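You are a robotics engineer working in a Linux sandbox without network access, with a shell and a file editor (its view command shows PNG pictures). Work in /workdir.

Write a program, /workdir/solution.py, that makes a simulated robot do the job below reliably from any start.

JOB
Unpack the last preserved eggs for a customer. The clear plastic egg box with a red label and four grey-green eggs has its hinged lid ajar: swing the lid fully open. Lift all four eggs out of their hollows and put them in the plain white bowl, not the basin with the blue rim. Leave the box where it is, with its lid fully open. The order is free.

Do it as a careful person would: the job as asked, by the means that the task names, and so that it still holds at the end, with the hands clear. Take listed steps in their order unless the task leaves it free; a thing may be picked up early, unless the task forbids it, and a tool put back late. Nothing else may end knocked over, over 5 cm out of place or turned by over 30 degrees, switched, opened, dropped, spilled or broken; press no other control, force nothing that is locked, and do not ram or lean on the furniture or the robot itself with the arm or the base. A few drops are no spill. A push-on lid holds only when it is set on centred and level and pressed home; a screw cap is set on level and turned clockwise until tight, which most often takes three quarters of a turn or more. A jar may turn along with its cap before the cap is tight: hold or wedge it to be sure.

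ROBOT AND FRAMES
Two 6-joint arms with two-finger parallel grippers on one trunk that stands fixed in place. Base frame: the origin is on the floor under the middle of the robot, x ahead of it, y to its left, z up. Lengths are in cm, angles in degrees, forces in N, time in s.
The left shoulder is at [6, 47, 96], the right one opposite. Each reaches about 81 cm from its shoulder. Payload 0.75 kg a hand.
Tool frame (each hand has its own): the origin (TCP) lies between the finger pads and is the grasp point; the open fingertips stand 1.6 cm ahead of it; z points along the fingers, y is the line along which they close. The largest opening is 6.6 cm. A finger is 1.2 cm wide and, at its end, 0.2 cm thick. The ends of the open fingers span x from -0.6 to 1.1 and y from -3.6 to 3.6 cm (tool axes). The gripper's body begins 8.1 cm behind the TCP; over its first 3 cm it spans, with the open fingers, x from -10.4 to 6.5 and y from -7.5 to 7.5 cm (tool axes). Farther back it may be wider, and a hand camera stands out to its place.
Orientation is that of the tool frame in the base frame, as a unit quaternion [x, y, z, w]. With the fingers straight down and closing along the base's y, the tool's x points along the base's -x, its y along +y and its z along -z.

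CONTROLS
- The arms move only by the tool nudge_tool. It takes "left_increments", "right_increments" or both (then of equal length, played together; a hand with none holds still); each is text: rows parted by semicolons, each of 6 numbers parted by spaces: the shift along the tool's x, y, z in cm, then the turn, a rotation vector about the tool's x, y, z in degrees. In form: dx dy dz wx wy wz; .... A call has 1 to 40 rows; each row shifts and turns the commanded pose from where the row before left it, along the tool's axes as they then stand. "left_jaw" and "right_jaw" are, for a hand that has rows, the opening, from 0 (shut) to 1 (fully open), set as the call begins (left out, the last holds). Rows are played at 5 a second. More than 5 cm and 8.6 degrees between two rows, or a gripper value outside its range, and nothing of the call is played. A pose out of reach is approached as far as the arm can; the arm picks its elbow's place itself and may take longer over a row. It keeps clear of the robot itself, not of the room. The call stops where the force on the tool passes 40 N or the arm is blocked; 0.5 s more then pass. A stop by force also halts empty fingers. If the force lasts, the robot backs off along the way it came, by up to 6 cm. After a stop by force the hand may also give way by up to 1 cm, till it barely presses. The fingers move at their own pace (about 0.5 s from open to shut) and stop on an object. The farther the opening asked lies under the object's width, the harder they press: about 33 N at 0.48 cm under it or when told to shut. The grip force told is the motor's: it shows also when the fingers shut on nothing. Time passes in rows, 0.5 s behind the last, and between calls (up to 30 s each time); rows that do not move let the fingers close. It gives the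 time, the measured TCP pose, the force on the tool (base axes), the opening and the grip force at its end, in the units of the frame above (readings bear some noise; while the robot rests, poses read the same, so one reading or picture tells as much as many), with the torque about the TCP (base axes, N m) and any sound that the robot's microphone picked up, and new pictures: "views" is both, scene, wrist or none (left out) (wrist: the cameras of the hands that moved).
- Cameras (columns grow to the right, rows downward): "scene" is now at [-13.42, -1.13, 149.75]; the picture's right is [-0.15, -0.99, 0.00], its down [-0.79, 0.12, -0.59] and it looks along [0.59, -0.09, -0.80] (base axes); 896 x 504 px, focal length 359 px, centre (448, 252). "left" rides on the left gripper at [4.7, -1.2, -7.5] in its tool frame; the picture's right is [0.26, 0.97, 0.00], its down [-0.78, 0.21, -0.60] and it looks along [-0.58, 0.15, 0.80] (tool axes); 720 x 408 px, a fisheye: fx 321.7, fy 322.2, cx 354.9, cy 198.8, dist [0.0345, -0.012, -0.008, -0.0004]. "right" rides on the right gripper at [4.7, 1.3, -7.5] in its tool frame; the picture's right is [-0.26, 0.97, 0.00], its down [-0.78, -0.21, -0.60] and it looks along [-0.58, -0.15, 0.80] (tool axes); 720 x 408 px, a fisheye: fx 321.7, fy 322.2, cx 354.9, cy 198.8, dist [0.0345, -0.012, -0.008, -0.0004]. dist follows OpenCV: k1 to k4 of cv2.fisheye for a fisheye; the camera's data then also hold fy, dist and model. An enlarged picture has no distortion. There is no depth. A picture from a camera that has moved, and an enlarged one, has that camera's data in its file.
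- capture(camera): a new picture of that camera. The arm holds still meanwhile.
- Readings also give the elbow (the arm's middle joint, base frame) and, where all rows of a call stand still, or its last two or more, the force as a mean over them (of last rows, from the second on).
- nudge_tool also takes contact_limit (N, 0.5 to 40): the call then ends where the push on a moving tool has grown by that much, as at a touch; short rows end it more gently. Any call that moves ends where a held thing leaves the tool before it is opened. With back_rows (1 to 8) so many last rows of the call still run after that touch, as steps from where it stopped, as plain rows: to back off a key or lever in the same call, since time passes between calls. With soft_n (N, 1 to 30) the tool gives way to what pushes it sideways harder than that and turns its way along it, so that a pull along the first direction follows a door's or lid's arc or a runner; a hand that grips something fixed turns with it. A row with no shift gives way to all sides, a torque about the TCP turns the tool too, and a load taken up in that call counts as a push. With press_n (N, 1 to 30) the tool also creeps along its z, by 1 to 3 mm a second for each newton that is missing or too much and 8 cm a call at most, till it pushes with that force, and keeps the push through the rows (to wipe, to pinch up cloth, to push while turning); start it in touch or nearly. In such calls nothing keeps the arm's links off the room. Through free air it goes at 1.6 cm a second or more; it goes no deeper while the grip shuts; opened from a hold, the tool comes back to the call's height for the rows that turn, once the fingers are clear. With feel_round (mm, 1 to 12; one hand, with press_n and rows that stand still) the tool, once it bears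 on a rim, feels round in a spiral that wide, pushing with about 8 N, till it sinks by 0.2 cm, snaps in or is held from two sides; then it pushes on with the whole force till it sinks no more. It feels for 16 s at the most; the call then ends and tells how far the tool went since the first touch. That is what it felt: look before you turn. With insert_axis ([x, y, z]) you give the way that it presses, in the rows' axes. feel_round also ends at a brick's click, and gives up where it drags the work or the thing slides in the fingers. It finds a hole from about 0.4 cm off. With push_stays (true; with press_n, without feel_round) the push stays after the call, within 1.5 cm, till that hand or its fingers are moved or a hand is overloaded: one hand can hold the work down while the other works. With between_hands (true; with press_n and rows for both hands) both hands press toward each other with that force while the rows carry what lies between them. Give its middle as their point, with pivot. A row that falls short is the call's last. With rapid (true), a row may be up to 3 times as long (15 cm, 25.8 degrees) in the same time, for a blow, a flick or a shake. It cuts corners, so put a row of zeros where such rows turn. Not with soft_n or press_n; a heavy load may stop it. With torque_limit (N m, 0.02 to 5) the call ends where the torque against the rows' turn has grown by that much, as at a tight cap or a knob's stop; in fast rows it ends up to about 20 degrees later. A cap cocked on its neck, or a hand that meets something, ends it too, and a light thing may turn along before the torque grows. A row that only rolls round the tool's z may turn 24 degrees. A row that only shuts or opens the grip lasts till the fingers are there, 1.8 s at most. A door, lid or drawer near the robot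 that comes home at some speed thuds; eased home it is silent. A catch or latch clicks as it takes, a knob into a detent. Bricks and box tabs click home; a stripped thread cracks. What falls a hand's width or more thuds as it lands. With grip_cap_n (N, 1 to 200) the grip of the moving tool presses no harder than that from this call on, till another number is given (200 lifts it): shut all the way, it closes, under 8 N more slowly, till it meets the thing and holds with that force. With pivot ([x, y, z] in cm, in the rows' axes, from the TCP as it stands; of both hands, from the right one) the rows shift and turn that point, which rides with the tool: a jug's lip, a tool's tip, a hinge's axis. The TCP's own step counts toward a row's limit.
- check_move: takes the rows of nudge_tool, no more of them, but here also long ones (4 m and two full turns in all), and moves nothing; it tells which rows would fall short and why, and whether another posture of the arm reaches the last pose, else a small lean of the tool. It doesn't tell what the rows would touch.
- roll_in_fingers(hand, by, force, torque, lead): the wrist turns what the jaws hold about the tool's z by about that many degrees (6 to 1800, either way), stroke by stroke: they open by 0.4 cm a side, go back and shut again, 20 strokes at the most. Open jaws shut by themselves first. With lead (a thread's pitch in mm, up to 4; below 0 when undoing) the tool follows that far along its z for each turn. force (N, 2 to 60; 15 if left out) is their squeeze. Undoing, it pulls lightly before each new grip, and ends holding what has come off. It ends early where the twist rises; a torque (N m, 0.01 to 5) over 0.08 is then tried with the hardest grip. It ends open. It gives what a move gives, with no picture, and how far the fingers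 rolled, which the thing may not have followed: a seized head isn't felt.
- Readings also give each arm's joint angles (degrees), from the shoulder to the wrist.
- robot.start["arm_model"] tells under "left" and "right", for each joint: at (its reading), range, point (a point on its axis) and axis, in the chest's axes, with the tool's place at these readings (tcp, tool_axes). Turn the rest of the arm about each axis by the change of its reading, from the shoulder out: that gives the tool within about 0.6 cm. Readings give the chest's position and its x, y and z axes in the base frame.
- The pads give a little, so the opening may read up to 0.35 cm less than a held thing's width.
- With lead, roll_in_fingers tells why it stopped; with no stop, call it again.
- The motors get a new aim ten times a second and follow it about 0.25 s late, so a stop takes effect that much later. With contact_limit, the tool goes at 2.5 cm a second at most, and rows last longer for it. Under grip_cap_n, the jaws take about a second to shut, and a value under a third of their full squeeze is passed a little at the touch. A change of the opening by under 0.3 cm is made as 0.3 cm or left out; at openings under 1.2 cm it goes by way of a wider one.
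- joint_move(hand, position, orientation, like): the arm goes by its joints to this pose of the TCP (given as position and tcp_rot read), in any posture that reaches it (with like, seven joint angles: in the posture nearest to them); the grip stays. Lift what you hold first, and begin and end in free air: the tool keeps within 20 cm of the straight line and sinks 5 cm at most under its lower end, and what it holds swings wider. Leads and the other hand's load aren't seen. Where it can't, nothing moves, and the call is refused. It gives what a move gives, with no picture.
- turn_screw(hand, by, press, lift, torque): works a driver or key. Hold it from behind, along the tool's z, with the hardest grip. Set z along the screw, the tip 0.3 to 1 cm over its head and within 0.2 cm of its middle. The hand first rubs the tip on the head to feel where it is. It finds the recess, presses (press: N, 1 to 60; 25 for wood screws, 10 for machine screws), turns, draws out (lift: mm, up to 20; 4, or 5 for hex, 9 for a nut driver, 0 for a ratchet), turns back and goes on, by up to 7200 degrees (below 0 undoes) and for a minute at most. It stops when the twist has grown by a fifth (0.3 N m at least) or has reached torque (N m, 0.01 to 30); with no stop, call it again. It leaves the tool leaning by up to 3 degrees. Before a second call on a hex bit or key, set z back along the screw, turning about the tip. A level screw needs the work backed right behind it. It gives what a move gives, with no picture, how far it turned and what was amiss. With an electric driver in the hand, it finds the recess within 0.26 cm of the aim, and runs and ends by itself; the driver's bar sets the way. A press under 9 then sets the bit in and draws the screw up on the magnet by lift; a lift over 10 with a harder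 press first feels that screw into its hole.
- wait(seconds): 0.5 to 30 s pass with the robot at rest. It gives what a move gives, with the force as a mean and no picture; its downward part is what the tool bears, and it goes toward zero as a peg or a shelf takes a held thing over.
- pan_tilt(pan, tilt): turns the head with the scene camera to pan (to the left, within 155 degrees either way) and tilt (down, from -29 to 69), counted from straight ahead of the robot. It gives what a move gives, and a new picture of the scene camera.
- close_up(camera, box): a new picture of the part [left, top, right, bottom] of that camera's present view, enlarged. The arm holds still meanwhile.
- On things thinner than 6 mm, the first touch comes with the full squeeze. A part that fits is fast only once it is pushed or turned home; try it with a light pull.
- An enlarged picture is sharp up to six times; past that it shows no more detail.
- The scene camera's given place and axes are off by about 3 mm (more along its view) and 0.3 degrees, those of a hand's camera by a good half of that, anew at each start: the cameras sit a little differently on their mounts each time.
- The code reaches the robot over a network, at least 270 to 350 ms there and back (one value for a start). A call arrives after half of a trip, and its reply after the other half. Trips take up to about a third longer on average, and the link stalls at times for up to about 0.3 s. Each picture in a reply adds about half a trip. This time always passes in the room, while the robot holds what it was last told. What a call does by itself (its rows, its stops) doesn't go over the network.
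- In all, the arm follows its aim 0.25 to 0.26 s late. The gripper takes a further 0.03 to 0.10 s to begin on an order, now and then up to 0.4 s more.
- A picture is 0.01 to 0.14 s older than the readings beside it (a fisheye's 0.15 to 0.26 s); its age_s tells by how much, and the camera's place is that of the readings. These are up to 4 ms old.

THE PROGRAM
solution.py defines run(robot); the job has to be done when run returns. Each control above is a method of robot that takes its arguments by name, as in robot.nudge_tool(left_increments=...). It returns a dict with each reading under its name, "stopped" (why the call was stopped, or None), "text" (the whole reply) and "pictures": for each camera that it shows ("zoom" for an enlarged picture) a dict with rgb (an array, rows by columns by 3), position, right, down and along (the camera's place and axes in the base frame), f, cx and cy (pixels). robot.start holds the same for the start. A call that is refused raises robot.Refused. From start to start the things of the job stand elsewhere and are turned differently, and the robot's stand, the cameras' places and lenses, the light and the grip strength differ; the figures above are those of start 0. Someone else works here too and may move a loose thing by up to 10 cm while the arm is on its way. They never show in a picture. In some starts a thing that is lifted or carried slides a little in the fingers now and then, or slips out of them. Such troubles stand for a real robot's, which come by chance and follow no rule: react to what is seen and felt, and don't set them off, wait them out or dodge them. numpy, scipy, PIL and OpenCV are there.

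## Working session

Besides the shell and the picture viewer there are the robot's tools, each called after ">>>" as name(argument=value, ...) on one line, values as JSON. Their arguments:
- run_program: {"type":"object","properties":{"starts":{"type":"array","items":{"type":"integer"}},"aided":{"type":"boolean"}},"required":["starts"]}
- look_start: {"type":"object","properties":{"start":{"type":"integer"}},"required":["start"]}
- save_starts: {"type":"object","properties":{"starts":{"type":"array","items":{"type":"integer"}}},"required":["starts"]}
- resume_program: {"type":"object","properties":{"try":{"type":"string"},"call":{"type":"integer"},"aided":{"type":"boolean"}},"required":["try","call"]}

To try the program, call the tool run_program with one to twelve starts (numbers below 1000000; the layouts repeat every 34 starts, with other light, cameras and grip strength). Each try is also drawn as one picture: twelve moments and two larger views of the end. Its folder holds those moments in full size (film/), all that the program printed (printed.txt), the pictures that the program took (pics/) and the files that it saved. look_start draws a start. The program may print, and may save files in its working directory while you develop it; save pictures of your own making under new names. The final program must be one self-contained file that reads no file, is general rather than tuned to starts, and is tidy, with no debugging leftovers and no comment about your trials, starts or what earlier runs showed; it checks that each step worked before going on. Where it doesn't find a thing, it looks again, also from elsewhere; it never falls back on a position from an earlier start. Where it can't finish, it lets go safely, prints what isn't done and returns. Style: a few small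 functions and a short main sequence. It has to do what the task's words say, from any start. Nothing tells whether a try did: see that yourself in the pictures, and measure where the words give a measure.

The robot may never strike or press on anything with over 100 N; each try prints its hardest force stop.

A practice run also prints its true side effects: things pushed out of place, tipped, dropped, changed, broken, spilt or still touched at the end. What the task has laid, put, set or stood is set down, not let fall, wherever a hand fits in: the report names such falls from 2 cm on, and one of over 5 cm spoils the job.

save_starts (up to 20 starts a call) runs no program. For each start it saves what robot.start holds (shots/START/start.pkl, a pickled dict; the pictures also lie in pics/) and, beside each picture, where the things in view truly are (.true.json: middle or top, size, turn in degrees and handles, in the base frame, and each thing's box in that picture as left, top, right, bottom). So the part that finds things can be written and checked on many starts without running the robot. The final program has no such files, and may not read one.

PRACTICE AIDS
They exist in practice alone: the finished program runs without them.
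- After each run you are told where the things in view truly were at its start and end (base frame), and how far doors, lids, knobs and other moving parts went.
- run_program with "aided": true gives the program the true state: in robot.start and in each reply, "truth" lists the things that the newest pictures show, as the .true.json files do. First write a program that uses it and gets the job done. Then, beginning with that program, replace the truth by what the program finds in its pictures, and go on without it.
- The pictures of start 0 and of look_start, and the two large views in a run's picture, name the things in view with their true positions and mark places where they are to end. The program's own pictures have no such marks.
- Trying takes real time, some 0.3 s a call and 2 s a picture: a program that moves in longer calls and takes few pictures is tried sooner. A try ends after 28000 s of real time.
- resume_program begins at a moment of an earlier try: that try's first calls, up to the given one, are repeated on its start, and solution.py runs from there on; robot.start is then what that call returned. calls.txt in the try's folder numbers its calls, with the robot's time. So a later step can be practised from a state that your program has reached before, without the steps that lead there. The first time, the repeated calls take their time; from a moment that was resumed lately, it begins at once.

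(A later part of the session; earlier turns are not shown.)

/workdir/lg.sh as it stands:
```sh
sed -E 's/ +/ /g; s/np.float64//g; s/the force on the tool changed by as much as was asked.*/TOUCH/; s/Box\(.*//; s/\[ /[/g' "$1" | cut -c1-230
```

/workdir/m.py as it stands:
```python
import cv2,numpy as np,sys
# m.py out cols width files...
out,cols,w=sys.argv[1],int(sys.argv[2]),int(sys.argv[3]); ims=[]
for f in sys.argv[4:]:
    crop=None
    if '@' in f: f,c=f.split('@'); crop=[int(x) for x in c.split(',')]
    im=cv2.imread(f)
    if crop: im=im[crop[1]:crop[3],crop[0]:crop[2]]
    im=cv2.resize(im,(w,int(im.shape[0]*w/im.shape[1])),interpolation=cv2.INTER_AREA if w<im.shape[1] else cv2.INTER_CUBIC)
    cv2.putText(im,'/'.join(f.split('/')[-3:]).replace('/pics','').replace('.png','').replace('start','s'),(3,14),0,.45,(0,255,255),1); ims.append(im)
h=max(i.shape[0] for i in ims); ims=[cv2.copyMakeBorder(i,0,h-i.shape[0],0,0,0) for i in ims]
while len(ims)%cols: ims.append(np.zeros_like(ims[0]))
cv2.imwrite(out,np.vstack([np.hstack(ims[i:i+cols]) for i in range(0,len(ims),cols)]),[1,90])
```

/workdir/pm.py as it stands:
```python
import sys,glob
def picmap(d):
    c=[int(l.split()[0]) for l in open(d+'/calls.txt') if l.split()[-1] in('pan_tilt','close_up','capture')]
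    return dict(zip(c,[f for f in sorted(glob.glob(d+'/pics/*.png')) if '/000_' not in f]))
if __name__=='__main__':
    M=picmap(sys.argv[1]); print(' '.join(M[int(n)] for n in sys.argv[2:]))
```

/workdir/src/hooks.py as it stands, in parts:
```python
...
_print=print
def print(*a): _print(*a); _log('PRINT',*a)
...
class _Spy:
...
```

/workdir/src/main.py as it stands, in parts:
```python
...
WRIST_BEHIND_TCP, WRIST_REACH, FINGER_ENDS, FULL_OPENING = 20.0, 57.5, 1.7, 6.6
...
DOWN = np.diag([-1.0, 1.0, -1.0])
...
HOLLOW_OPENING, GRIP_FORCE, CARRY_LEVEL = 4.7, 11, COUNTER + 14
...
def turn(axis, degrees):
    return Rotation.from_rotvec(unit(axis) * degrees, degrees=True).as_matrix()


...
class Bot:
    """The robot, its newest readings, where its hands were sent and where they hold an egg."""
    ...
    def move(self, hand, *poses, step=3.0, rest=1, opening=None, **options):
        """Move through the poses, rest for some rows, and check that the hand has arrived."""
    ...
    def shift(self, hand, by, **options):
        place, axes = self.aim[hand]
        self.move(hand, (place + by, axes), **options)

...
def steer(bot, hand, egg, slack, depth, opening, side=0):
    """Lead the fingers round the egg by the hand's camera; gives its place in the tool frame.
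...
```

View /workdir/runs/024_start2068/film.png

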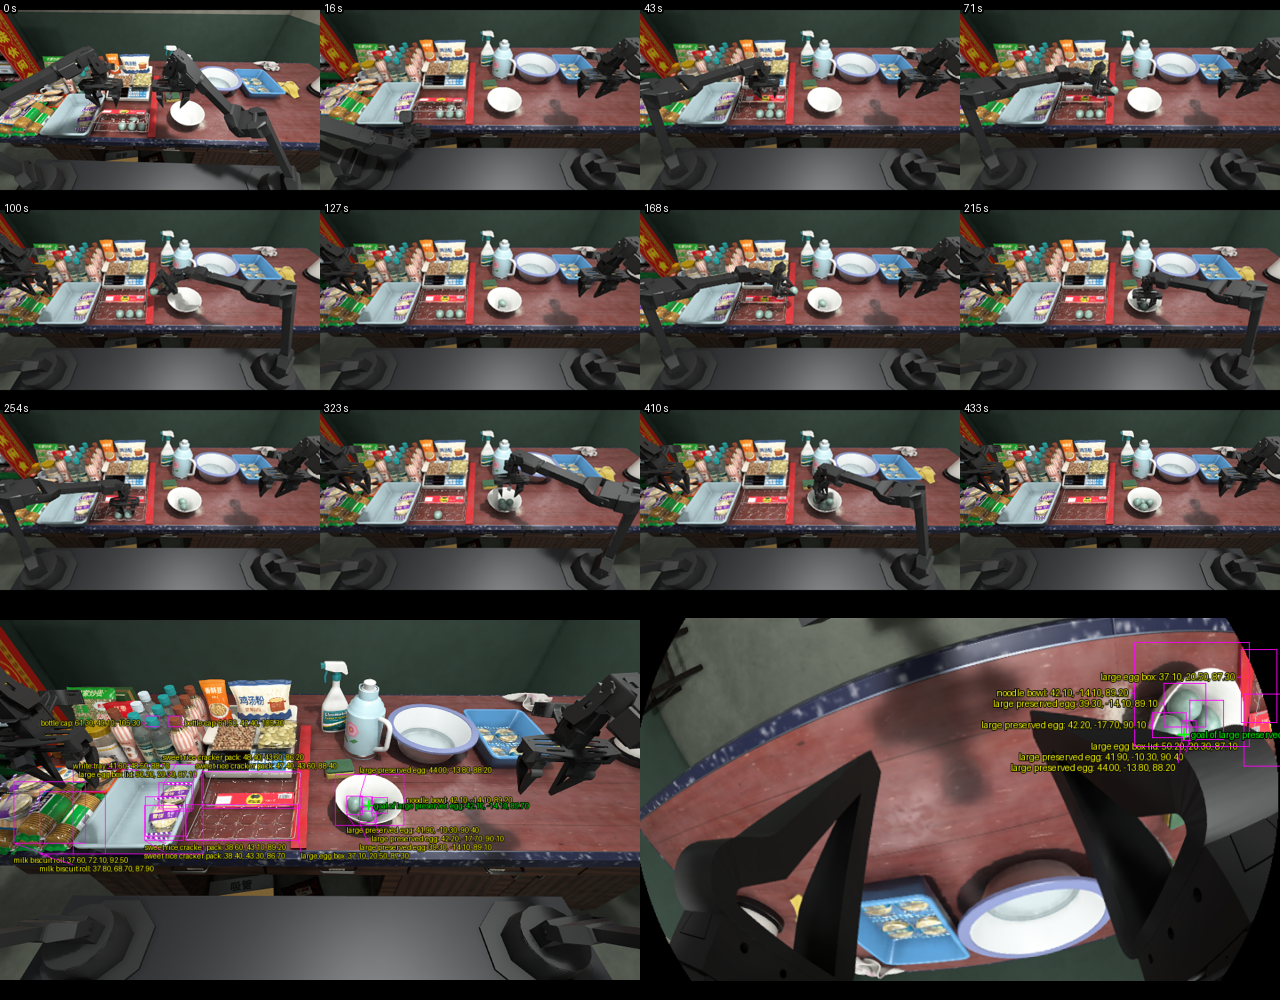

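```bash
cd /workdir; ls runs/024_start2068/pics | tail -30; ls runs/024_start2068/film; for n in 174 187 191 226; do python pm.py runs/024_start2068 $n; done
```

```text
220_left.json
220_left.png
224_left.json
224_left.png
228_right.json
228_right.png
230_right.json
230_right.png
232_right.json
232_right.png
234_right.json
234_right.png
236_right.json
236_right.png
238_right.json
238_right.png
243_right.json
243_right.png
246_right.json
246_right.png
248_right.json
248_right.png
257_right.json
257_right.png
259_scene.json
259_scene.png
260_scene.json
260_scene.png
261_zoom.json
261_zoom.png
00_0s.png
01_16s.png
02_43s.png
03_71s.png
04_100s.png
05_127s.png
06_168s.png
07_215s.png
08_254s.png
09_323s.png
10_410s.png
11_433s.png
runs/024_start2068/pics/205_zoom.png
runs/024_start2068/pics/261_zoom.pngTraceback (most recent call last):
  File "/workdir/pm.py", line 6, in <module>
    M=picmap(sys.argv[1]); print(' '.join(M[int(n)] for n in sys.argv[2:]))
                                 ~~~~~~~~^^^^^^^^^^^^^^^^^^^^^^^^^^^^^^^^^
  File "/workdir/pm.py", line 6, in <genexpr>
    M=picmap(sys.argv[1]); print(' '.join(M[int(n)] for n in sys.argv[2:]))
                                          ~^^^^^^^^
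KeyError: 187
Traceback (most recent call last):
  File "/workdir/pm.py", line 6, in <module>
    M=picmap(sys.argv[1]); print(' '.join(M[int(n)] for n in sys.argv[2:]))
                                 ~~~~~~~~^^^^^^^^^^^^^^^^^^^^^^^^^^^^^^^^^
  File "/workdir/pm.py", line 6, in <genexpr>
    M=picmap(sys.argv[1]); print(' '.join(M[int(n)] for n in sys.argv[2:]))
                                          ~^^^^^^^^
KeyError: 191
```

```bash
cd /workdir; P=runs/024_start2068/pics; ls $P | grep png | tail -28 | tr '\n' ' '; python m.py a.png 2 700 $P/205_zoom.png $P/261_zoom.png $P/220_left.png $P/224_left.png
```

```text
186_right.png 189_right.png 192_right.png 201_right.png 203_scene.png 204_scene.png 205_zoom.png 207_left.png 209_left.png 211_left.png 213_left.png 215_left.png 218_left.png 220_left.png 224_left.png 228_right.png 230_right.png 232_right.png 234_right.png 236_right.png 238_right.png 243_right.png 246_right.png 248_right.png 257_right.png 259_scene.png 260_scene.png 261_zoom.png 
```

View /workdir/a.png

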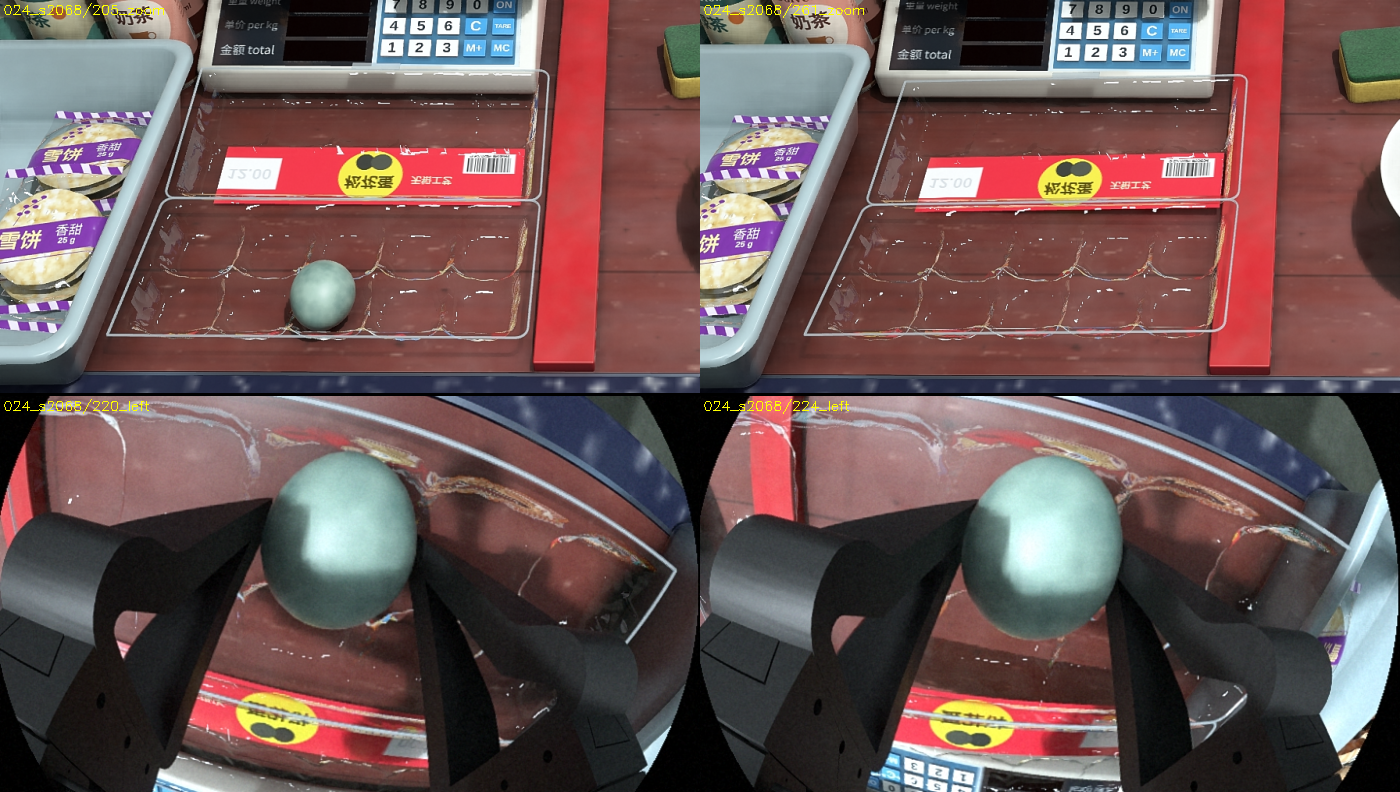

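```bash
cd /workdir; cat pm.py; bash lg.sh runs/024_start2068/log.txt | sed -n '/#187/,/#207/p' | grep -v "^ egg"; cat runs/024_start2068/calls.txt | sed -n '186,196p' | cut -c1-220; grep -il "thud\|sound" runs/02[134]*/log.txt runs/02[134]*/calls.txt | head
```

```text
import sys,glob
def picmap(d):
    c=[int(l.split()[0]) for l in open(d+'/calls.txt') if l.split()[-1] in('pan_tilt','close_up','capture')]
    return dict(zip(c,[f for f in sorted(glob.glob(d+'/pics/*.png')) if '/000_' not in f]))
if __name__=='__main__':
    M=picmap(sys.argv[1]); print(' '.join(M[int(n)] for n in sys.argv[2:]))
 #187 350s l [35.38 23.05 87.68] F [3 -2 7] w 4.81 0.1 
 in tool [0.35 -0.28 0.78]
 #189 358s l [35.33 23.06 87.6 ] F [1 -1 7] w 4.38 9.1 
 #190 359s l [35.33 23.05 87.6 ] F [-8 7 4] w 4.38 9.2 
 #191 362s l [35.05 23.04 93.01] F [0 0 -10] w 4.29 9.1 
 seat left [0.38 -0.13 0.38]
hand_over 
 #193 368s l [38.85 2.35 99.58] F [-14 10 -2] w 4.23 9.2 
 #194 372s r [38.42 -5.65 104.91] F [-10 -10 -1] w 6.61 0.1 
 in tool [-1.7 1.45 10.36]
 #196 375s r [40.45 0.07 102.89] F [-11 -12 -1] w 6.61 0.1 
 in tool [0.44 -0.31 3.7 ]
 #198 377s r [40.46 0.78 102.16] F [-10 -11 0] w 6.61 0.1 
 in tool [0.37 -0.11 2.77]
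 #200 380s r [40.28 1.43 101.92] F [-11 -13 0] w 6.61 0.1 
 in tool [0.13 -0.28 2.08]
 #202 382s r [40.44 1.95 101.56] F [-11 -12 0] w 6.61 0.1 
 in tool [0.25 -0.29 1.39]
 #204 384s r [40.47 2.42 101.09] F [-11 -13 -1] w 6.61 0.1 
 in tool [0.3 -0.15 0.68]
 #206 388s r [40.65 2.47 100.83] F [-1 -3 2] w 4.76 8.5 
 #207 389s l [39.15 2.31 99.73] F [-3 3 1] w 6.61 0.0 
186 348.3 s capture
187 350.2 s nudge_tool
188 350.6 s capture
189 357.6 s nudge_tool
190 359.1 s nudge_tool
191 362.3 s nudge_tool
192 362.7 s capture
193 368.2 s nudge_tool
194 372.3 s nudge_tool
195 372.6 s capture
196 375.1 s nudge_tool
```

```bash
cd /workdir; cat > lifted.py <<'E'
import sys,re,json,cv2,numpy as np
from pm import picmap
def red(f):
    im=cv2.GaussianBlur(cv2.imread(f).astype(np.float32),(0,0),1.1); L=np.log(im+8)
    return (L[...,2]-L[...,1]>0.9)&(im[...,2]>130)
rows=[]
for d in sys.argv[1:]:
    M=picmap(d); on=False; k=0
    for l in open(d+'/log.txt'):
        if l.startswith('pick'): on=True; eggs=[]; mv=[]; k+=1; seen=[]
        if not on: continue
        m=re.match(r'    egg #(\d+)',l)
        if m: eggs.append(int(m.group(1)))
        m=re.match(r'  #\d+ \S+ (\w) \[(.*?)\] F \[(.*?)\] w (\S+)',l)
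        if m: mv.append((m.group(1),float(m.group(2).split()[2]),int(m.group(3).split()[2]),float(m.group(4))))
        m=re.match(r'      in tool \[(.*?)\]',l)
        if m: seen=[float(x) for x in m.group(1).split()]; pre=mv[-1]
        m=re.match(r'      seat (\w+) \[(.*?)\]',l)
        if m:
            on=False; a,b=red(M[eggs[-2]]),red(M[eggs[-1]])
            rows.append((round((a&b).sum()/max((a|b).sum(),1),2),d[5:],k,pre[0],'z %.2f Fz %d open %.2f'%pre[1:],'seen',seen,'grip z %.2f Fz %d w %.2f'%mv[-2][1:],'w %.2f'%mv[-1][3],'seat',m.group(2).split()[2],eggs[-2:]))
        if l.startswith(('hand_over','back_off')): on=False
rows.sort(key=lambda r:-r[0]); print(len(rows))
for r in rows[:14]: print(*r)
print(np.percentile([r[0] for r in rows],[10,50,90]))
print('deepest'); 
for r in sorted(rows,key=lambda r:r[6][2])[:14]: print(*r)
E
python lifted.py runs/021_* runs/023_* runs/024_*
```

```text
142
0.38 021_start2046 4 l z 88.27 Fz 12 open 4.64 seen [0.33, 0.06, 1.51] grip z 88.26 Fz 7 w 4.40 w 4.40 seat 1.19 [189, 192]
0.36 021_start2043 4 l z 88.45 Fz 3 open 4.80 seen [0.47, 0.16, 1.15] grip z 88.40 Fz 0 w 4.40 w 4.40 seat 1.23 [185, 188]
0.27 021_start2050 4 l z 88.22 Fz 13 open 4.59 seen [0.4, -0.04, 1.14] grip z 88.21 Fz 3 w 4.42 w 4.42 seat 1.3 [186, 189]
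0.27 023_start2063 2 l z 88.58 Fz 4 open 4.71 seen [0.38, -0.17, 1.01] grip z 88.50 Fz 9 w 4.41 w 4.38 seat 0.99 [81, 84]
0.26 021_start2040 4 l z 87.95 Fz 10 open 4.67 seen [0.26, 0.02, 1.13] grip z 87.87 Fz 4 w 4.41 w 4.41 seat 1. [188, 191]
0.26 021_start2051 4 l z 88.39 Fz 18 open 4.65 seen [0.38, 0.05, 1.33] grip z 88.39 Fz 16 w 4.42 w 4.39 seat 1.47 [188, 191]
0.26 023_start2055 2 l z 88.38 Fz 6 open 4.71 seen [0.4, 0.05, 1.09] grip z 88.26 Fz 8 w 4.47 w 4.42 seat 0.91 [81, 84]
0.25 023_start2059 2 l z 88.18 Fz 6 open 4.86 seen [0.34, 0.08, 0.95] grip z 88.10 Fz 2 w 4.42 w 4.39 seat 0.82 [79, 82]
0.25 024_start2068 4 l z 87.68 Fz 7 open 4.81 seen [0.35, -0.28, 0.78] grip z 87.60 Fz 4 w 4.38 w 4.29 seat 0.38 [188, 192]
0.25 024_start2070 2 l z 88.25 Fz 14 open 4.82 seen [0.33, 0.03, 1.32] grip z 88.24 Fz 6 w 4.41 w 4.39 seat 1.4 [83, 87]
0.24 023_start2052 2 l z 88.68 Fz 14 open 4.70 seen [0.45, 0.02, 1.48] grip z 88.70 Fz 5 w 4.48 w 4.44 seat 1.59 [77, 80]
0.23 023_start2056 2 l z 88.66 Fz 15 open 4.85 seen [0.65, -0.01, 1.57] grip z 88.67 Fz 8 w 4.60 w 4.58 seat 1.26 [78, 81]
0.22 024_start2062 2 l z 88.13 Fz 16 open 4.72 seen [0.36, 0.01, 1.35] grip z 88.12 Fz 7 w 4.55 w 4.48 seat 1.32 [80, 84]
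0.21 021_start2041 4 l z 88.35 Fz 11 open 4.79 seen [0.41, 0.01, 1.25] grip z 88.32 Fz 12 w 4.40 w 4.40 seat 1.3 [187, 190]
[0.001 0.07  0.209]
deepest
0.0 023_start2057 4 l z 87.86 Fz 5 open 4.86 seen [0.23, 0.06, 0.77] grip z 87.83 Fz 7 w 4.43 w 4.41 seat 0.77 [187, 190]
0.25 024_start2068 4 l z 87.68 Fz 7 open 4.81 seen [0.35, -0.28, 0.78] grip z 87.60 Fz 4 w 4.38 w 4.29 seat 0.38 [188, 192]
0.16 024_start2067 2 l z 88.33 Fz 4 open 4.72 seen [0.37, -0.05, 0.79] grip z 88.35 Fz 5 w 4.43 w 4.39 seat 0.71 [82, 86]
0.0 024_start2057 4 l z 88.03 Fz 6 open 4.86 seen [0.67, 0.03, 0.83] grip z 87.82 Fz 8 w 4.45 w 4.41 seat 0.75 [188, 192]
0.11 021_start2043 1 l z 88.27 Fz 11 open 4.72 seen [0.31, 0.02, 0.88] grip z 88.27 Fz 1 w 4.40 w 4.40 seat 0.97 [28, 31]
0.04 024_start2067 3 l z 88.59 Fz 4 open 4.70 seen [0.26, 0.07, 0.9] grip z 88.56 Fz 9 w 4.41 w 4.41 seat 1.03 [136, 140]
0.0 023_start2060 2 r z 88.08 Fz 1 open 4.65 seen [0.38, 0.01, 0.9] grip z 88.06 Fz 8 w 4.38 w 4.38 seat 1.01 [81, 84]
0.07 023_start2054 3 l z 88.61 Fz 5 open 4.80 seen [0.27, -0.02, 0.91] grip z 88.57 Fz 6 w 4.41 w 4.41 seat 0.99 [130, 133]
0.1 024_start2072 3 l z 88.36 Fz 8 open 4.59 seen [0.36, 0.18, 0.92] grip z 88.36 Fz 13 w 4.40 w 4.40 seat 1.13 [132, 136]
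0.03 021_start2049 3 l z 88.28 Fz 7 open 4.67 seen [0.35, -0.04, 0.92] grip z 88.18 Fz 11 w 4.39 w 4.39 seat 0.85 [134, 137]
0.02 024_start2069 1 l z 88.48 Fz 1 open 4.69 seen [0.16, 0.05, 0.92] grip z 88.49 Fz 1 w 4.42 w 4.42 seat 0.98 [28, 32]
0.1 021_start2040 1 l z 87.89 Fz 8 open 4.60 seen [0.3, -0.01, 0.94] grip z 87.77 Fz 9 w 4.41 w 4.41 seat 0.69 [28, 32]
0.07 023_start2058 4 l z 87.80 Fz 7 open 4.75 seen [0.41, 0.24, 0.94] grip z 87.61 Fz 6 w 4.57 w 4.43 seat 0.68 [187, 190]
0.0 023_start2054 4 l z 88.47 Fz 5 open 4.89 seen [0.31, -0.12, 0.94] grip z 88.39 Fz 5 w 4.41 w 4.38 seat 0.81 [181, 184]
```

```bash
cd /workdir; python m.py a.png 4 400 $(python pm.py runs/023_start2057 187 190) $(python pm.py runs/024_start2057 188 192) $(python pm.py runs/023_start2058 187 190) $(python pm.py runs/021_start2046 189 192) $(python pm.py runs/021_start2043 185 188) $(python pm.py runs/024_start2067 82 86) $(python pm.py runs/024_start2068 188 192) $(python pm.py runs/023_start2054 181 184)
```

```text
(no output)
```

View /workdir/a.png

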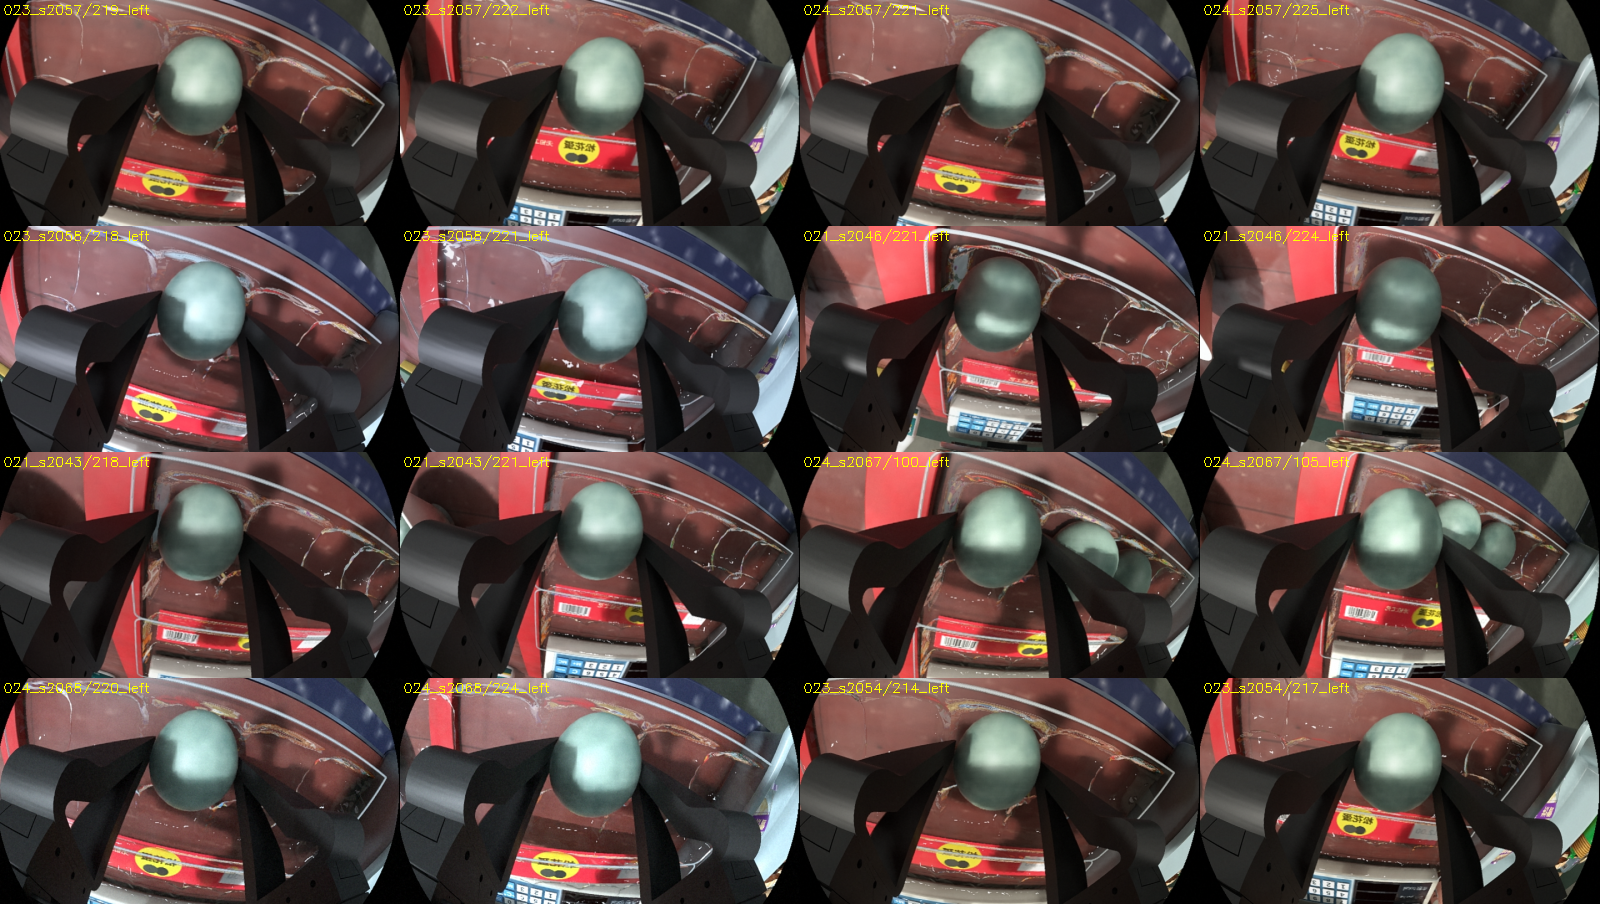

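```bash
cd /workdir; cp src/exp.py src/exp_lid.py; cat > src/exp.py <<'E'
def run(robot):
    bot=Bot(robot); h='left'
    def tr(tag):
        r=robot.capture(camera='left'); T=r['truth']
        g=lambda n:[(t['centre'],t.get('tilt')) for t in T if t['name']==n]
        _print(tag,'z',bot.now['left_position'],'w',bot.now['left_width'],'box',g('large egg box'),'egg',[e for e in g('large preserved egg') if e[0][1]>0])
    tr('before')
    bot.move(h,rest=5,opening=0,grip_cap_n=GRIP_FORCE); tr('grip')
    for k in range(4):
        bot.shift(h,1.0*Z,step=0.5); tr('lift')
    for k in range(3):
        bot.now=robot.wait(seconds=3); tr('wait')
    p,a=bot.aim[h]
    for d in (8,-8,0):
        bot.move(h,(p,turn(X,d)@a),step=2); tr('rollx %d'%d)
    for d in (8,-8,0):
        bot.move(h,(p,turn(Y,d)@a),step=2); tr('rolly %d'%d)
E
cat src/main.py src/hooks.py src/exp.py > solution.py
```

```text
(no output)
```

>>> resume_program(try="runs/024_start2068", call=188, aided=true)

```text
start 2068: the program ran to its end; ended at 396 s after 29 calls; force stops 0; side effects: large egg box was pushed out of place; large egg box is still touched; large egg box egg is still touched; picture: runs/025_start2068/film.png
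truly, at the start (base frame, cm): large egg box lid middle [39.8, 21.9, 92.2], turned to 23.6 degrees (shut 0.0, open 170.0); large preserved egg middle [35.6, 21.9, 87.5], turned -91.0 degrees; noodle bowl middle [42.1, -14.1, 89.2], turned -87.0 degrees; large preserved egg middle [35.7, 16.4, 87.5], turned 90.0 degrees; large preserved egg middle [35.7, 11.1, 87.5], turned -90.0 degrees; large preserved egg middle [41.4, 16.4, 87.5], turned 90.0 degrees; large egg box middle [38.5, 21.9, 86.4], turned -90.0 degrees; sweet rice cracker pack middle [38.6, 43.1, 89.2], turned -88.0 degrees; sweet rice cracker pack middle [38.4, 43.3, 86.7], turned -92.0 degrees; sweet rice cracker pack middle [47.4, 43.6, 88.4], turned -86.0 degrees; white tray middle [41.6, 48.5, 88.7], turned -89.0 degrees; one key middle [59.7, 21.4, 89.6], slid to -0.0 (shut 0.0, open 0.2); two key middle [59.7, 19.0, 89.6], slid to -0.0 (shut 0.0, open 0.2); three key middle [59.7, 16.7, 89.6], slid to -0.0 (shut 0.0, open 0.2); sweet rice cracker pack middle [48.4, 43.6, 86.2], turned -89.0 degrees; add key middle [59.7, 14.3, 89.6], slid to -0.0 (shut 0.0, open 0.2)
truly, at the end (base frame, cm): large egg box lid middle [49.3, 20.7, 86.4], turned to 161.3 degrees (shut 0.0, open 170.0); large preserved egg middle [34.3, 23.1, 91.6], turned -91.0 degrees; noodle bowl middle [42.1, -14.1, 89.2], turned -87.0 degrees; large preserved egg middle [42.2, -17.6, 90.0], turned 99.0 degrees; large preserved egg middle [39.4, -14.1, 89.0], turned -134.0 degrees; large preserved egg middle [44.0, -13.8, 88.2], turned 60.0 degrees; large egg box middle [36.5, 22.1, 89.2], turned -96.0 degrees; sweet rice cracker pack middle [38.6, 43.1, 89.2], turned -88.0 degrees; sweet rice cracker pack middle [38.4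, 43.3, 86.7], turned -92.0 degrees; sweet rice cracker pack middle [47.4, 43.6, 88.4], turned -86.0 degrees; one key middle [59.7, 21.4, 89.6], slid to -0.0 (shut 0.0, open 0.2); sweet rice cracker pack middle [48.4, 43.6, 86.2], turned -89.0 degrees; two key middle [59.7, 19.0, 89.6], slid to -0.0 (shut 0.0, open 0.2); three key middle [59.7, 16.7, 89.6], slid to -0.0 (shut 0.0, open 0.2); add key middle [59.7, 14.3, 89.6], slid to -0.0 (shut 0.0, open 0.2); white tray middle [41.6, 48.5, 88.7], turned -89.0 degrees
truly, parts that move: large egg box lid turns from 0 (shut) to 170 (open) degrees: 23.6 at the start, 23.6 to 170 on the way, 161.3 at the end; one key slides from 0 (shut) to 2 (open) mm: -0 at the start, -0 to -0 on the way, -0 at the end; two key slides from 0 (shut) to 2 (open) mm: -0 at the start, -0 to -0 on the way, -0 at the end; three key slides from 0 (shut) to 2 (open) mm: -0 at the start, -0 to -0 on the way, -0 at the end; add key slides from 0 (shut) to 2 (open) mm: -0 at the start, -0 to -0 on the way, -0 at the end; cash drawer slides from 0 (shut) to 330 (open) mm: 0 at the start, 0 to 0 on the way, 0 at the end; four key slides from 0 (shut) to 2 (open) mm: -0 at the start, -0 to -0 on the way, -0 at the end; five key slides from 0 (shut) to 2 (open) mm: -0 at the start, -0 to -0 on the way, -0 at the end
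before z [35.37, 23.05, 87.66] w 4.81 box [([37.5, 22.3, 86.4], 0)] egg [([34.8, 22.8, 87.5], 0)]
grip z [35.3, 23.05, 87.54] w 4.41 box [([37.4, 22.3, 86.4], 0)] egg [([34.7, 22.9, 87.6], 7)]
lift z [34.91, 23.37, 87.56] w 4.41 box [([37.0, 22.6, 86.4], 0)] egg [([34.3, 23.2, 87.7], 8)]
lift z [34.74, 23.52, 88.06] w 4.38 box [([36.8, 22.7, 87.0], 2)] egg [([34.2, 23.3, 88.2], 9)]
lift z [34.81, 23.43, 89.02] w 4.38 box [([36.9, 22.6, 88.0], 3)] egg [([34.2, 23.2, 89.2], 9)]
lift z [34.83, 23.44, 89.89] w 4.38 box [([36.9, 22.6, 88.8], 3)] egg [([34.2, 23.2, 90.1], 9)]
wait z [34.91, 23.38, 90.09] w 4.35 box [([36.9, 22.6, 89.0], 4)] egg [([34.3, 23.2, 90.3], 9)]
wait z [34.98, 23.34, 90.19] w 4.35 box [([37.0, 22.5, 89.2], 4)] egg [([34.3, 23.2, 90.4], 9)]
wait z [34.94, 23.33, 90.28] w 4.35 box [([37.0, 22.5, 89.2], 5)] egg [([34.3, 23.1, 90.5], 9)]
rollx 8 z [34.99, 23.28, 91.17] w 4.32 box [([36.9, 22.6, 89.9], 4)] egg [([34.3, 23.1, 91.3], 18)]
rollx -8 z [35.09, 23.12, 90.35] w 4.32 box [([37.3, 22.1, 89.5], 12)] egg [([34.6, 22.9, 90.7], 3)]
rollx 0 z [35.0, 23.36, 91.2] w 4.32 box [([37.1, 22.5, 90.1], 6)] egg [([34.4, 23.2, 91.4], 9)]
rolly 8 z [34.97, 23.17, 91.23] w 4.32 box [([36.8, 22.2, 89.9], 13)] egg [([34.4, 22.9, 91.6], 14)]
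rolly -8 z [35.08, 23.25, 90.47] w 4.32 box [([37.2, 22.5, 89.3], 3)] egg [([34.4, 23.2, 90.6], 12)]
rolly 0 z [34.96, 23.29, 91.3] w 4.29 box [([36.5, 22.1, 89.2], 19)] egg [([34.3, 23.1, 91.6], 10)]
```

```bash
cd /workdir; grep -n "^pick" -A2 runs/024_start20{68,58,57}/log.txt | grep "#" | cut -c1-80; cat > src/exp.py <<'E'
def run(robot):
    robot=_Spy(robot); bot=Bot(robot); h='left'; rng=np.random.default_rng(1)
    def tr():
        T=robot.capture(camera='left')['truth']
        box=[t for t in T if t['name']=='large egg box'][0]
        egg=max((t for t in T if t['name']=='large preserved egg'),key=lambda t:t['centre'][1])
        return np.array(box['centre']),box['tilt'],np.array(egg['centre']),egg['tilt']
    b0,_,e,_=tr(); axes=DOWN; bot.seat[h]=np.array([0.3,0,1.0])
    for k in range(16):
        opening=(4.8,4.5)[k%2]; side=(0.3,-0.3)[k//2%2]; depth=0.7
        try:
            b,_,e,et=tr()
            bot.move(h,(e-axes@[-1,0,8.5],axes),opening=FULL_OPENING)
            seen=steer(bot,h,e,(3.5,3.5,2),depth,opening,side=side)
            w0=bot.now['left_width']; fz=bot.now['left_contact_force'][2]
            bot.move(h,rest=5,opening=0,grip_cap_n=GRIP_FORCE); w1=bot.now['left_width']; z=bot.now['left_position'][2]
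            b1,_,e1,et1=tr(); p=bot.aim[h][0]
            bot.shift(h,3.5*Z,step=1); b2,bt,e2,_=tr()
            _print('op %.1f side %+.1f'%(opening,side),'w0',w0,'seen',seen.round(2),'z %.2f Fz %.0f'%(z,fz),'w',w1,bot.now['left_width'],'egg-box',(e1-b1).round(1)[:2],'tilt',et,et1,'LIFT' if b2[2]-b1[2]>.25 else '','%.1f/%.1f'%(b2[2]-b1[2],e2[2]-e1[2]))
            bot.move(h,(p+0.2*Z,axes),step=.5); bot.shift(h,np.clip((b0-b1)*(X+Y),-.8,.8),step=.4)
            bot.move(h,rest=2,opening=4.9); bot.shift(h,7*Z,step=1)
        except Setback as s:
            _print('setback',s); bot.move(h,rest=2,opening=5); bot.shift(h,7*Z,step=1)
E
cat src/main.py src/hooks.py src/exp.py > solution.py
```

```text
runs/024_start2068/log.txt-29-  #15 44s l [40.72 16.72 96.4 ] F [ 4 -2  7] w 6.6
runs/024_start2068/log.txt-111-  #67 138s l [34.7  11.5  96.64] F [ 3 -2  7] w 6
runs/024_start2068/log.txt-195-  #121 236s l [34.28 17.67 96.68] F [ 2 -3  6] w 
runs/024_start2068/log.txt-278-  #175 336s l [34.09 23.5  96.62] F [ 2 -1  7] w 
runs/024_start2058/log.txt-29-  #15 43s l [49.34 11.52 96.56] F [ 4 -3  7] w 6.5
runs/024_start2058/log.txt-114-  #69 140s l [44.36  6.67 96.42] F [ 4 -5  7] w 6
runs/024_start2058/log.txt-198-  #123 240s l [44.33 12.37 96.58] F [ 5 -4  7] w 
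runs/024_start2058/log.txt-278-  #175 330s l [44.87 18.38 96.61] F [ 4 -1  7] w 
runs/024_start2057/log.txt-29-  #15 43s l [46.1  11.26 96.25] F [0 0 5] w 6.57 0
runs/024_start2057/log.txt-114-  #69 134s l [40.55  5.95 96.5 ] F [ 4 -3  6] w 6
runs/024_start2057/log.txt-195-  #121 226s l [39.51 11.63 96.68] F [ 1 -3  5] w 
runs/024_start2057/log.txt-278-  #175 319s l [39.88 17.53 96.51] F [ 3 -1  6] w 
```

>>> resume_program(try="runs/024_start2068", call=175, aided=true)

```text
start 2068: the program ran to its end; ended at 818 s after 343 calls; force stops 0; side effects: none; picture: runs/026_start2068/film.png
truly, at the start (base frame, cm): large egg box lid middle [39.8, 21.9, 92.2], turned to 23.6 degrees (shut 0.0, open 170.0); large preserved egg middle [35.6, 21.9, 87.5], turned -91.0 degrees; noodle bowl middle [42.1, -14.1, 89.2], turned -87.0 degrees; large preserved egg middle [35.7, 16.4, 87.5], turned 90.0 degrees; large preserved egg middle [35.7, 11.1, 87.5], turned -90.0 degrees; large preserved egg middle [41.4, 16.4, 87.5], turned 90.0 degrees; large egg box middle [38.5, 21.9, 86.4], turned -90.0 degrees; sweet rice cracker pack middle [38.6, 43.1, 89.2], turned -88.0 degrees; sweet rice cracker pack middle [38.4, 43.3, 86.7], turned -92.0 degrees; sweet rice cracker pack middle [47.4, 43.6, 88.4], turned -86.0 degrees; white tray middle [41.6, 48.5, 88.7], turned -89.0 degrees; one key middle [59.7, 21.4, 89.6], slid to -0.0 (shut 0.0, open 0.2); two key middle [59.7, 19.0, 89.6], slid to -0.0 (shut 0.0, open 0.2); three key middle [59.7, 16.7, 89.6], slid to -0.0 (shut 0.0, open 0.2); sweet rice cracker pack middle [48.4, 43.6, 86.2], turned -89.0 degrees; add key middle [59.7, 14.3, 89.6], slid to -0.0 (shut 0.0, open 0.2)
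truly, at the end (base frame, cm): large egg box lid middle [49.7, 22.1, 86.9], turned to 170.0 degrees (shut 0.0, open 170.0); large preserved egg middle [34.2, 23.0, 87.5], turned -89.0 degrees; noodle bowl middle [42.1, -14.1, 89.2], turned -87.0 degrees; large preserved egg middle [42.2, -17.6, 90.0], turned 99.0 degrees; large preserved egg middle [39.4, -14.1, 89.0], turned -134.0 degrees; large preserved egg middle [44.0, -13.8, 88.2], turned 60.0 degrees; large egg box middle [36.7, 22.9, 86.4], turned -93.0 degrees; sweet rice cracker pack middle [38.6, 43.1, 89.2], turned -88.0 degrees; sweet rice cracker pack middle [38.4, 43.3, 86.7], turned -92.0 degrees; sweet rice cracker pack middle [47.4, 43.6, 88.4], turned -86.0 degrees; one key middle [59.7, 21.4, 89.6], slid to -0.0 (shut 0.0, open 0.2); two key middle [59.7, 19.0, 89.6], slid to -0.0 (shut 0.0, open 0.2); sweet rice cracker pack middle [48.4, 43.6, 86.2], turned -89.0 degrees; three key middle [59.7, 16.7, 89.6], slid to -0.0 (shut 0.0, open 0.2); add key middle [59.7, 14.3, 89.6], slid to -0.0 (shut 0.0, open 0.2); four key middle [61.6, 21.4, 90.4], slid to -0.0 (shut 0.0, open 0.2)
truly, parts that move: large egg box lid turns from 0 (shut) to 170 (open) degrees: 23.6 at the start, 23.6 to 170 on the way, 170 at the end; one key slides from 0 (shut) to 2 (open) mm: -0 at the start, -0 to -0 on the way, -0 at the end; two key slides from 0 (shut) to 2 (open) mm: -0 at the start, -0 to -0 on the way, -0 at the end; three key slides from 0 (shut) to 2 (open) mm: -0 at the start, -0 to -0 on the way, -0 at the end; add key slides from 0 (shut) to 2 (open) mm: -0 at the start, -0 to -0 on the way, -0 at the end; cash drawer slides from 0 (shut) to 330 (open) mm: 0 at the start, 0 to 0 on the way, 0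 at the end; four key slides from 0 (shut) to 2 (open) mm: -0 at the start, -0 to -0 on the way, -0 at the end; five key slides from 0 (shut) to 2 (open) mm: -0 at the start, -0 to -0 on the way, -0 at the end
op 4.8 side +0.3 w0 4.87 seen [ 0.38 -0.03  1.39] z 88.23 Fz 20 w 4.49 4.47 egg-box [-2.8  0.4] tilt 0 0 LIFT 1.2/1.4
op 4.5 side +0.3 w0 4.52 seen [ 0.42 -0.11  1.4 ] z 88.27 Fz 18 w 4.41 4.41 egg-box [-2.9  0.3] tilt 0 0 LIFT 0.4/1.4
op 4.8 side -0.3 w0 4.81 seen [ 0.27 -0.27  0.87] z 87.66 Fz 7 w 4.41 4.35 egg-box [-2.5  0.6] tilt 0 8 LIFT 1.4/2.0
op 4.5 side -0.3 w0 4.55 seen [ 0.49 -0.11  1.4 ] z 88.27 Fz 20 w 4.47 4.44 egg-box [-3.   0.5] tilt 6 30 LIFT 0.4/1.5
op 4.8 side +0.3 w0 4.87 seen [ 0.27 -0.23  1.48] z 88.26 Fz 20 w 4.44 4.41 egg-box [-2.5  0.3] tilt 30 30 LIFT 0.4/1.4
op 4.5 side +0.3 w0 4.49 seen [ 0.37 -0.18  0.83] z 87.72 Fz 8 w 4.41 4.41 egg-box [-2.6  0. ] tilt 30 30 LIFT 0.4/1.6
op 4.8 side -0.3 w0 4.84 seen [ 0.31 -0.16  1.41] z 88.22 Fz 16 w 4.52 4.44 egg-box [-2.6  0.5] tilt 30 31  0.2/1.7
op 4.5 side -0.3 w0 4.55 seen [ 0.57 -0.12  1.35] z 88.30 Fz 20 w 4.49 4.47 egg-box [-2.9  0.5] tilt 30 32 LIFT 0.4/1.3
op 4.8 side +0.3 w0 4.78 seen [0.37 0.   1.15] z 87.97 Fz 18 w 4.44 4.44 egg-box [-2.4 -0.2] tilt 30 32 LIFT 0.3/1.3
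op 4.5 side +0.3 w0 4.52 seen [ 0.22 -0.09  1.26] z 88.02 Fz 14 w 4.44 4.41 egg-box [-2.6 -0.3] tilt 30 30 LIFT 0.4/1.7
op 4.8 side -0.3 w0 4.93 seen [ 0.64 -0.06  1.16] z 88.23 Fz 26 w 4.58 4.55 egg-box [-2.6  0.2] tilt 30 30 LIFT 0.3/0.9
op 4.5 side -0.3 w0 4.55 seen [ 0.48 -0.11  1.41] z 88.28 Fz 20 w 4.47 4.44 egg-box [-2.8  0.5] tilt 30 30 LIFT 0.4/1.4
op 4.8 side +0.3 w0 4.76 seen [ 0.4  -0.    1.15] z 88.03 Fz 14 w 4.41 4.41 egg-box [-2.5 -0.2] tilt 30 30  0.2/1.8
op 4.5 side +0.3 w0 4.49 seen [ 0.37 -0.13  1.21] z 88.05 Fz 18 w 4.41 4.41 egg-box [-2.9 -0.2] tilt 30 30 LIFT 0.4/1.6
op 4.8 side -0.3 w0 4.84 seen [ 0.29 -0.17  1.45] z 88.25 Fz 18 w 4.44 4.44 egg-box [-2.6  0.4] tilt 30 30 LIFT 0.4/1.4
op 4.5 side -0.3 w0 4.55 seen [ 0.42 -0.11  1.37] z 88.28 Fz 20 w 4.44 4.44 egg-box [-2.8  0.5] tilt 30 30 LIFT 0.4/1.3
```

```bash
cd /workdir; sed -i 's/3.5\*Z,step=1/4.2*Z,step=1/; s/b1\[2\]>.25/b1[2]>.65/; s/range(16)/range(24)/' src/exp.py; cat src/main.py src/hooks.py src/exp.py > solution.py
```

```text
(no output)
```

>>> resume_program(try="runs/024_start2058", call=175, aided=true)

```text
start 2058: the program ran to its end; ended at 1017 s after 500 calls; force stops 0; side effects: large egg box was pushed out of place; cracker was pushed out of place; picture: runs/027_start2058/film.png
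truly, at the start (base frame, cm): large egg box lid middle [49.8, 16.9, 92.2], turned to 23.6 degrees (shut 0.0, open 170.0); large preserved egg middle [45.6, 16.9, 87.5], turned -91.0 degrees; noodle bowl middle [45.7, -22.8, 89.2], turned -76.0 degrees; large preserved egg middle [45.7, 11.4, 87.5], turned 90.0 degrees; large preserved egg middle [45.7, 6.0, 87.5], turned -90.0 degrees; large preserved egg middle [51.4, 11.4, 87.5], turned 90.0 degrees; large egg box middle [48.5, 16.9, 86.4], turned -90.0 degrees; sweet rice cracker pack middle [48.6, 38.1, 89.2], turned -88.0 degrees; sweet rice cracker pack middle [48.4, 38.3, 86.7], turned -92.0 degrees; white tray middle [51.6, 43.5, 88.7], turned -89.0 degrees; sweet rice cracker pack middle [57.4, 38.6, 88.4], turned -86.0 degrees; sweet rice cracker pack middle [58.4, 38.6, 86.2], turned -89.0 degrees
truly, at the end (base frame, cm): large egg box lid middle [59.1, 22.3, 86.9], turned to 170.0 degrees (shut 0.0, open 170.0); large preserved egg middle [43.0, 23.6, 87.4], turned -170.0 degrees; noodle bowl middle [45.7, -22.8, 89.2], turned -76.0 degrees; large preserved egg middle [49.2, -23.8, 90.1], turned 38.0 degrees; large preserved egg middle [44.8, -25.5, 89.2], turned -40.0 degrees; large preserved egg middle [46.0, -20.9, 88.2], turned 65.0 degrees; large egg box middle [46.0, 23.2, 86.4], turned -94.0 degrees; sweet rice cracker pack middle [45.1, 42.0, 88.1], turned -93.0 degrees; sweet rice cracker pack middle [45.9, 42.5, 86.2], turned -92.0 degrees; sweet rice cracker pack middle [57.2, 41.9, 88.1], turned -90.0 degrees; sweet rice cracker pack middle [58.2, 42.0, 86.2], turned -93.0 degrees; white tray middle [51.7, 47.4, 88.7], turned -93.0 degrees; one key middle [69.7, 16.4, 89.6], slid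 to -0.0 (shut 0.0, open 0.2); two key middle [69.7, 14.0, 89.6], slid to -0.0 (shut 0.0, open 0.2); three key middle [69.7, 11.7, 89.6], slid to -0.0 (shut 0.0, open 0.2); four key middle [71.6, 16.4, 90.4], slid to -0.0 (shut 0.0, open 0.2)
truly, parts that move: large egg box lid turns from 0 (shut) to 170 (open) degrees: 23.6 at the start, 23.6 to 170 on the way, 170 at the end; cash drawer slides from 0 (shut) to 330 (open) mm: 0 at the start, 0 to 0 on the way, 0 at the end; one key slides from 0 (shut) to 2 (open) mm: -0 at the start, -0 to -0 on the way, -0 at the end; two key slides from 0 (shut) to 2 (open) mm: -0 at the start, -0 to -0 on the way, -0 at the end; three key slides from 0 (shut) to 2 (open) mm: -0 at the start, -0 to -0 on the way, -0 at the end; four key slides from 0 (shut) to 2 (open) mm: -0 at the start, -0 to -0 on the way, -0 at the end; five key slides from 0 (shut) to 2 (open) mm: -0 at the start, -0 to -0 on the way, -0 at the end; seven key slides from 0 (shut) to 2 (open) mm: -0 at the start, -0 to -0 on the way, -0 at the end
4
op 4.8 side -0.3 w0 4.72 seen [0.33 0.28 1.49] z 88.31 Fz 16 w 4.57 4.43 egg-box [-2.6  0.4] tilt 0 0  0.0/1.3
op 4.5 side -0.3 w0 4.68 seen [0.49 0.34 1.43] z 88.29 Fz 15 w 4.61 4.5 egg-box [-3.   0.5] tilt 0 30  0.3/1.5
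op 4.8 side +0.3 w0 4.82 seen [0.31 0.16 0.64] z 87.44 Fz 6 w 4.46 4.36 egg-box [-2.7  0.5] tilt 30 37 LIFT 1.5/1.8
op 4.5 side +0.3 w0 4.54 seen [0.61 0.3  1.45] z 88.32 Fz 18 w 4.46 4.43 egg-box [-3.1  0.3] tilt 39 57  0.4/1.3
op 4.8 side -0.3 w0 4.75 seen [0.17 0.36 1.5 ] z 88.32 Fz 23 w 4.61 4.57 egg-box [-2.7  0.4] tilt 60 62 LIFT 1.0/1.3
op 4.5 side -0.3 w0 4.36 seen [0.52 0.35 1.65] z 88.35 Fz 17 w 4.43 4.43 egg-box [-3.   0.3] tilt 60 115  0.4/1.3
op 4.8 side +0.3 w0 4.64 seen [0.39 0.26 1.09] z 87.93 Fz 18 w 4.46 4.43 egg-box [-2.5 -0.2] tilt 120 120  0.0/1.3
op 4.5 side +0.3 w0 4.39 seen [0.24 0.34 1.23] z 87.95 Fz 16 w 4.43 4.43 egg-box [-2.6 -0.1] tilt 120 119  0.4/1.6
op 4.8 side -0.3 w0 4.75 seen [0.26 0.24 1.45] z 88.28 Fz 15 w 4.61 4.43 egg-box [-2.8  0.6] tilt 120 151  0.4/1.5
op 4.5 side -0.3 w0 4.54 seen [0.52 0.3  1.45] z 88.33 Fz 16 w 4.5 4.46 egg-box [-2.9  0.4] tilt 150 151  0.0/1.2
op 4.8 side +0.3 w0 4.72 seen [0.32 0.32 1.57] z 88.37 Fz 19 w 4.46 4.43 egg-box [-2.7  0.4] tilt 150 150  0.0/1.1
op 4.5 side +0.3 w0 4.5 seen [0.64 0.33 1.4 ] z 88.37 Fz 19 w 4.43 4.43 egg-box [-3.   0.5] tilt 150 148  0.0/1.1
op 4.8 side -0.3 w0 4.82 seen [0.49 0.16 0.89] z 87.63 Fz 7 w 4.57 4.5 egg-box [-3.1  0.6] tilt 150 142 LIFT 1.6/2.1
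setback stopped in row 3 (left hand): the held thing left the tool; the commanded pose is now the measured one
op 4.8 side +0.3 w0 4.72 seen [0.29 0.36 1.54] z 88.39 Fz 24 w 4.61 4.54 egg-box [-3.   0.6] tilt 90 87  0.0/1.0
op 4.5 side +0.3 w0 4.61 seen [0.5  0.33 1.49] z 88.35 Fz 17 w 4.54 4.54 egg-box [-2.7  0.5] tilt 90 88  0.0/1.1
op 4.8 side -0.3 w0 4.72 seen [0.53 0.28 1.57] z 88.38 Fz 18 w 4.5 4.46 egg-box [-3.   0.6] tilt 90 60  0.0/1.4
op 4.5 side -0.3 w0 4.64 seen [0.38 0.35 1.51] z 88.35 Fz 17 w 4.5 4.46 egg-box [-2.9  0.6] tilt 60 29  0.0/1.5
op 4.8 side +0.3 w0 4.97 seen [0.31 0.04 0.67] z 87.39 Fz 7 w 4.57 4.46 egg-box [-2.7  0.7] tilt 30 22 LIFT 1.5/1.9
setback stopped in row 4 (left hand): the held thing left the tool; the commanded pose is now the measured one
op 4.8 side -0.3 w0 4.72 seen [0.43 0.27 1.5 ] z 88.38 Fz 16 w 4.46 4.46 egg-box [-3.1  0.5] tilt 0 30  0.0/1.5
setback stopped in row 1 (left hand): the held thing left the tool; the commanded pose is now the measured one
```

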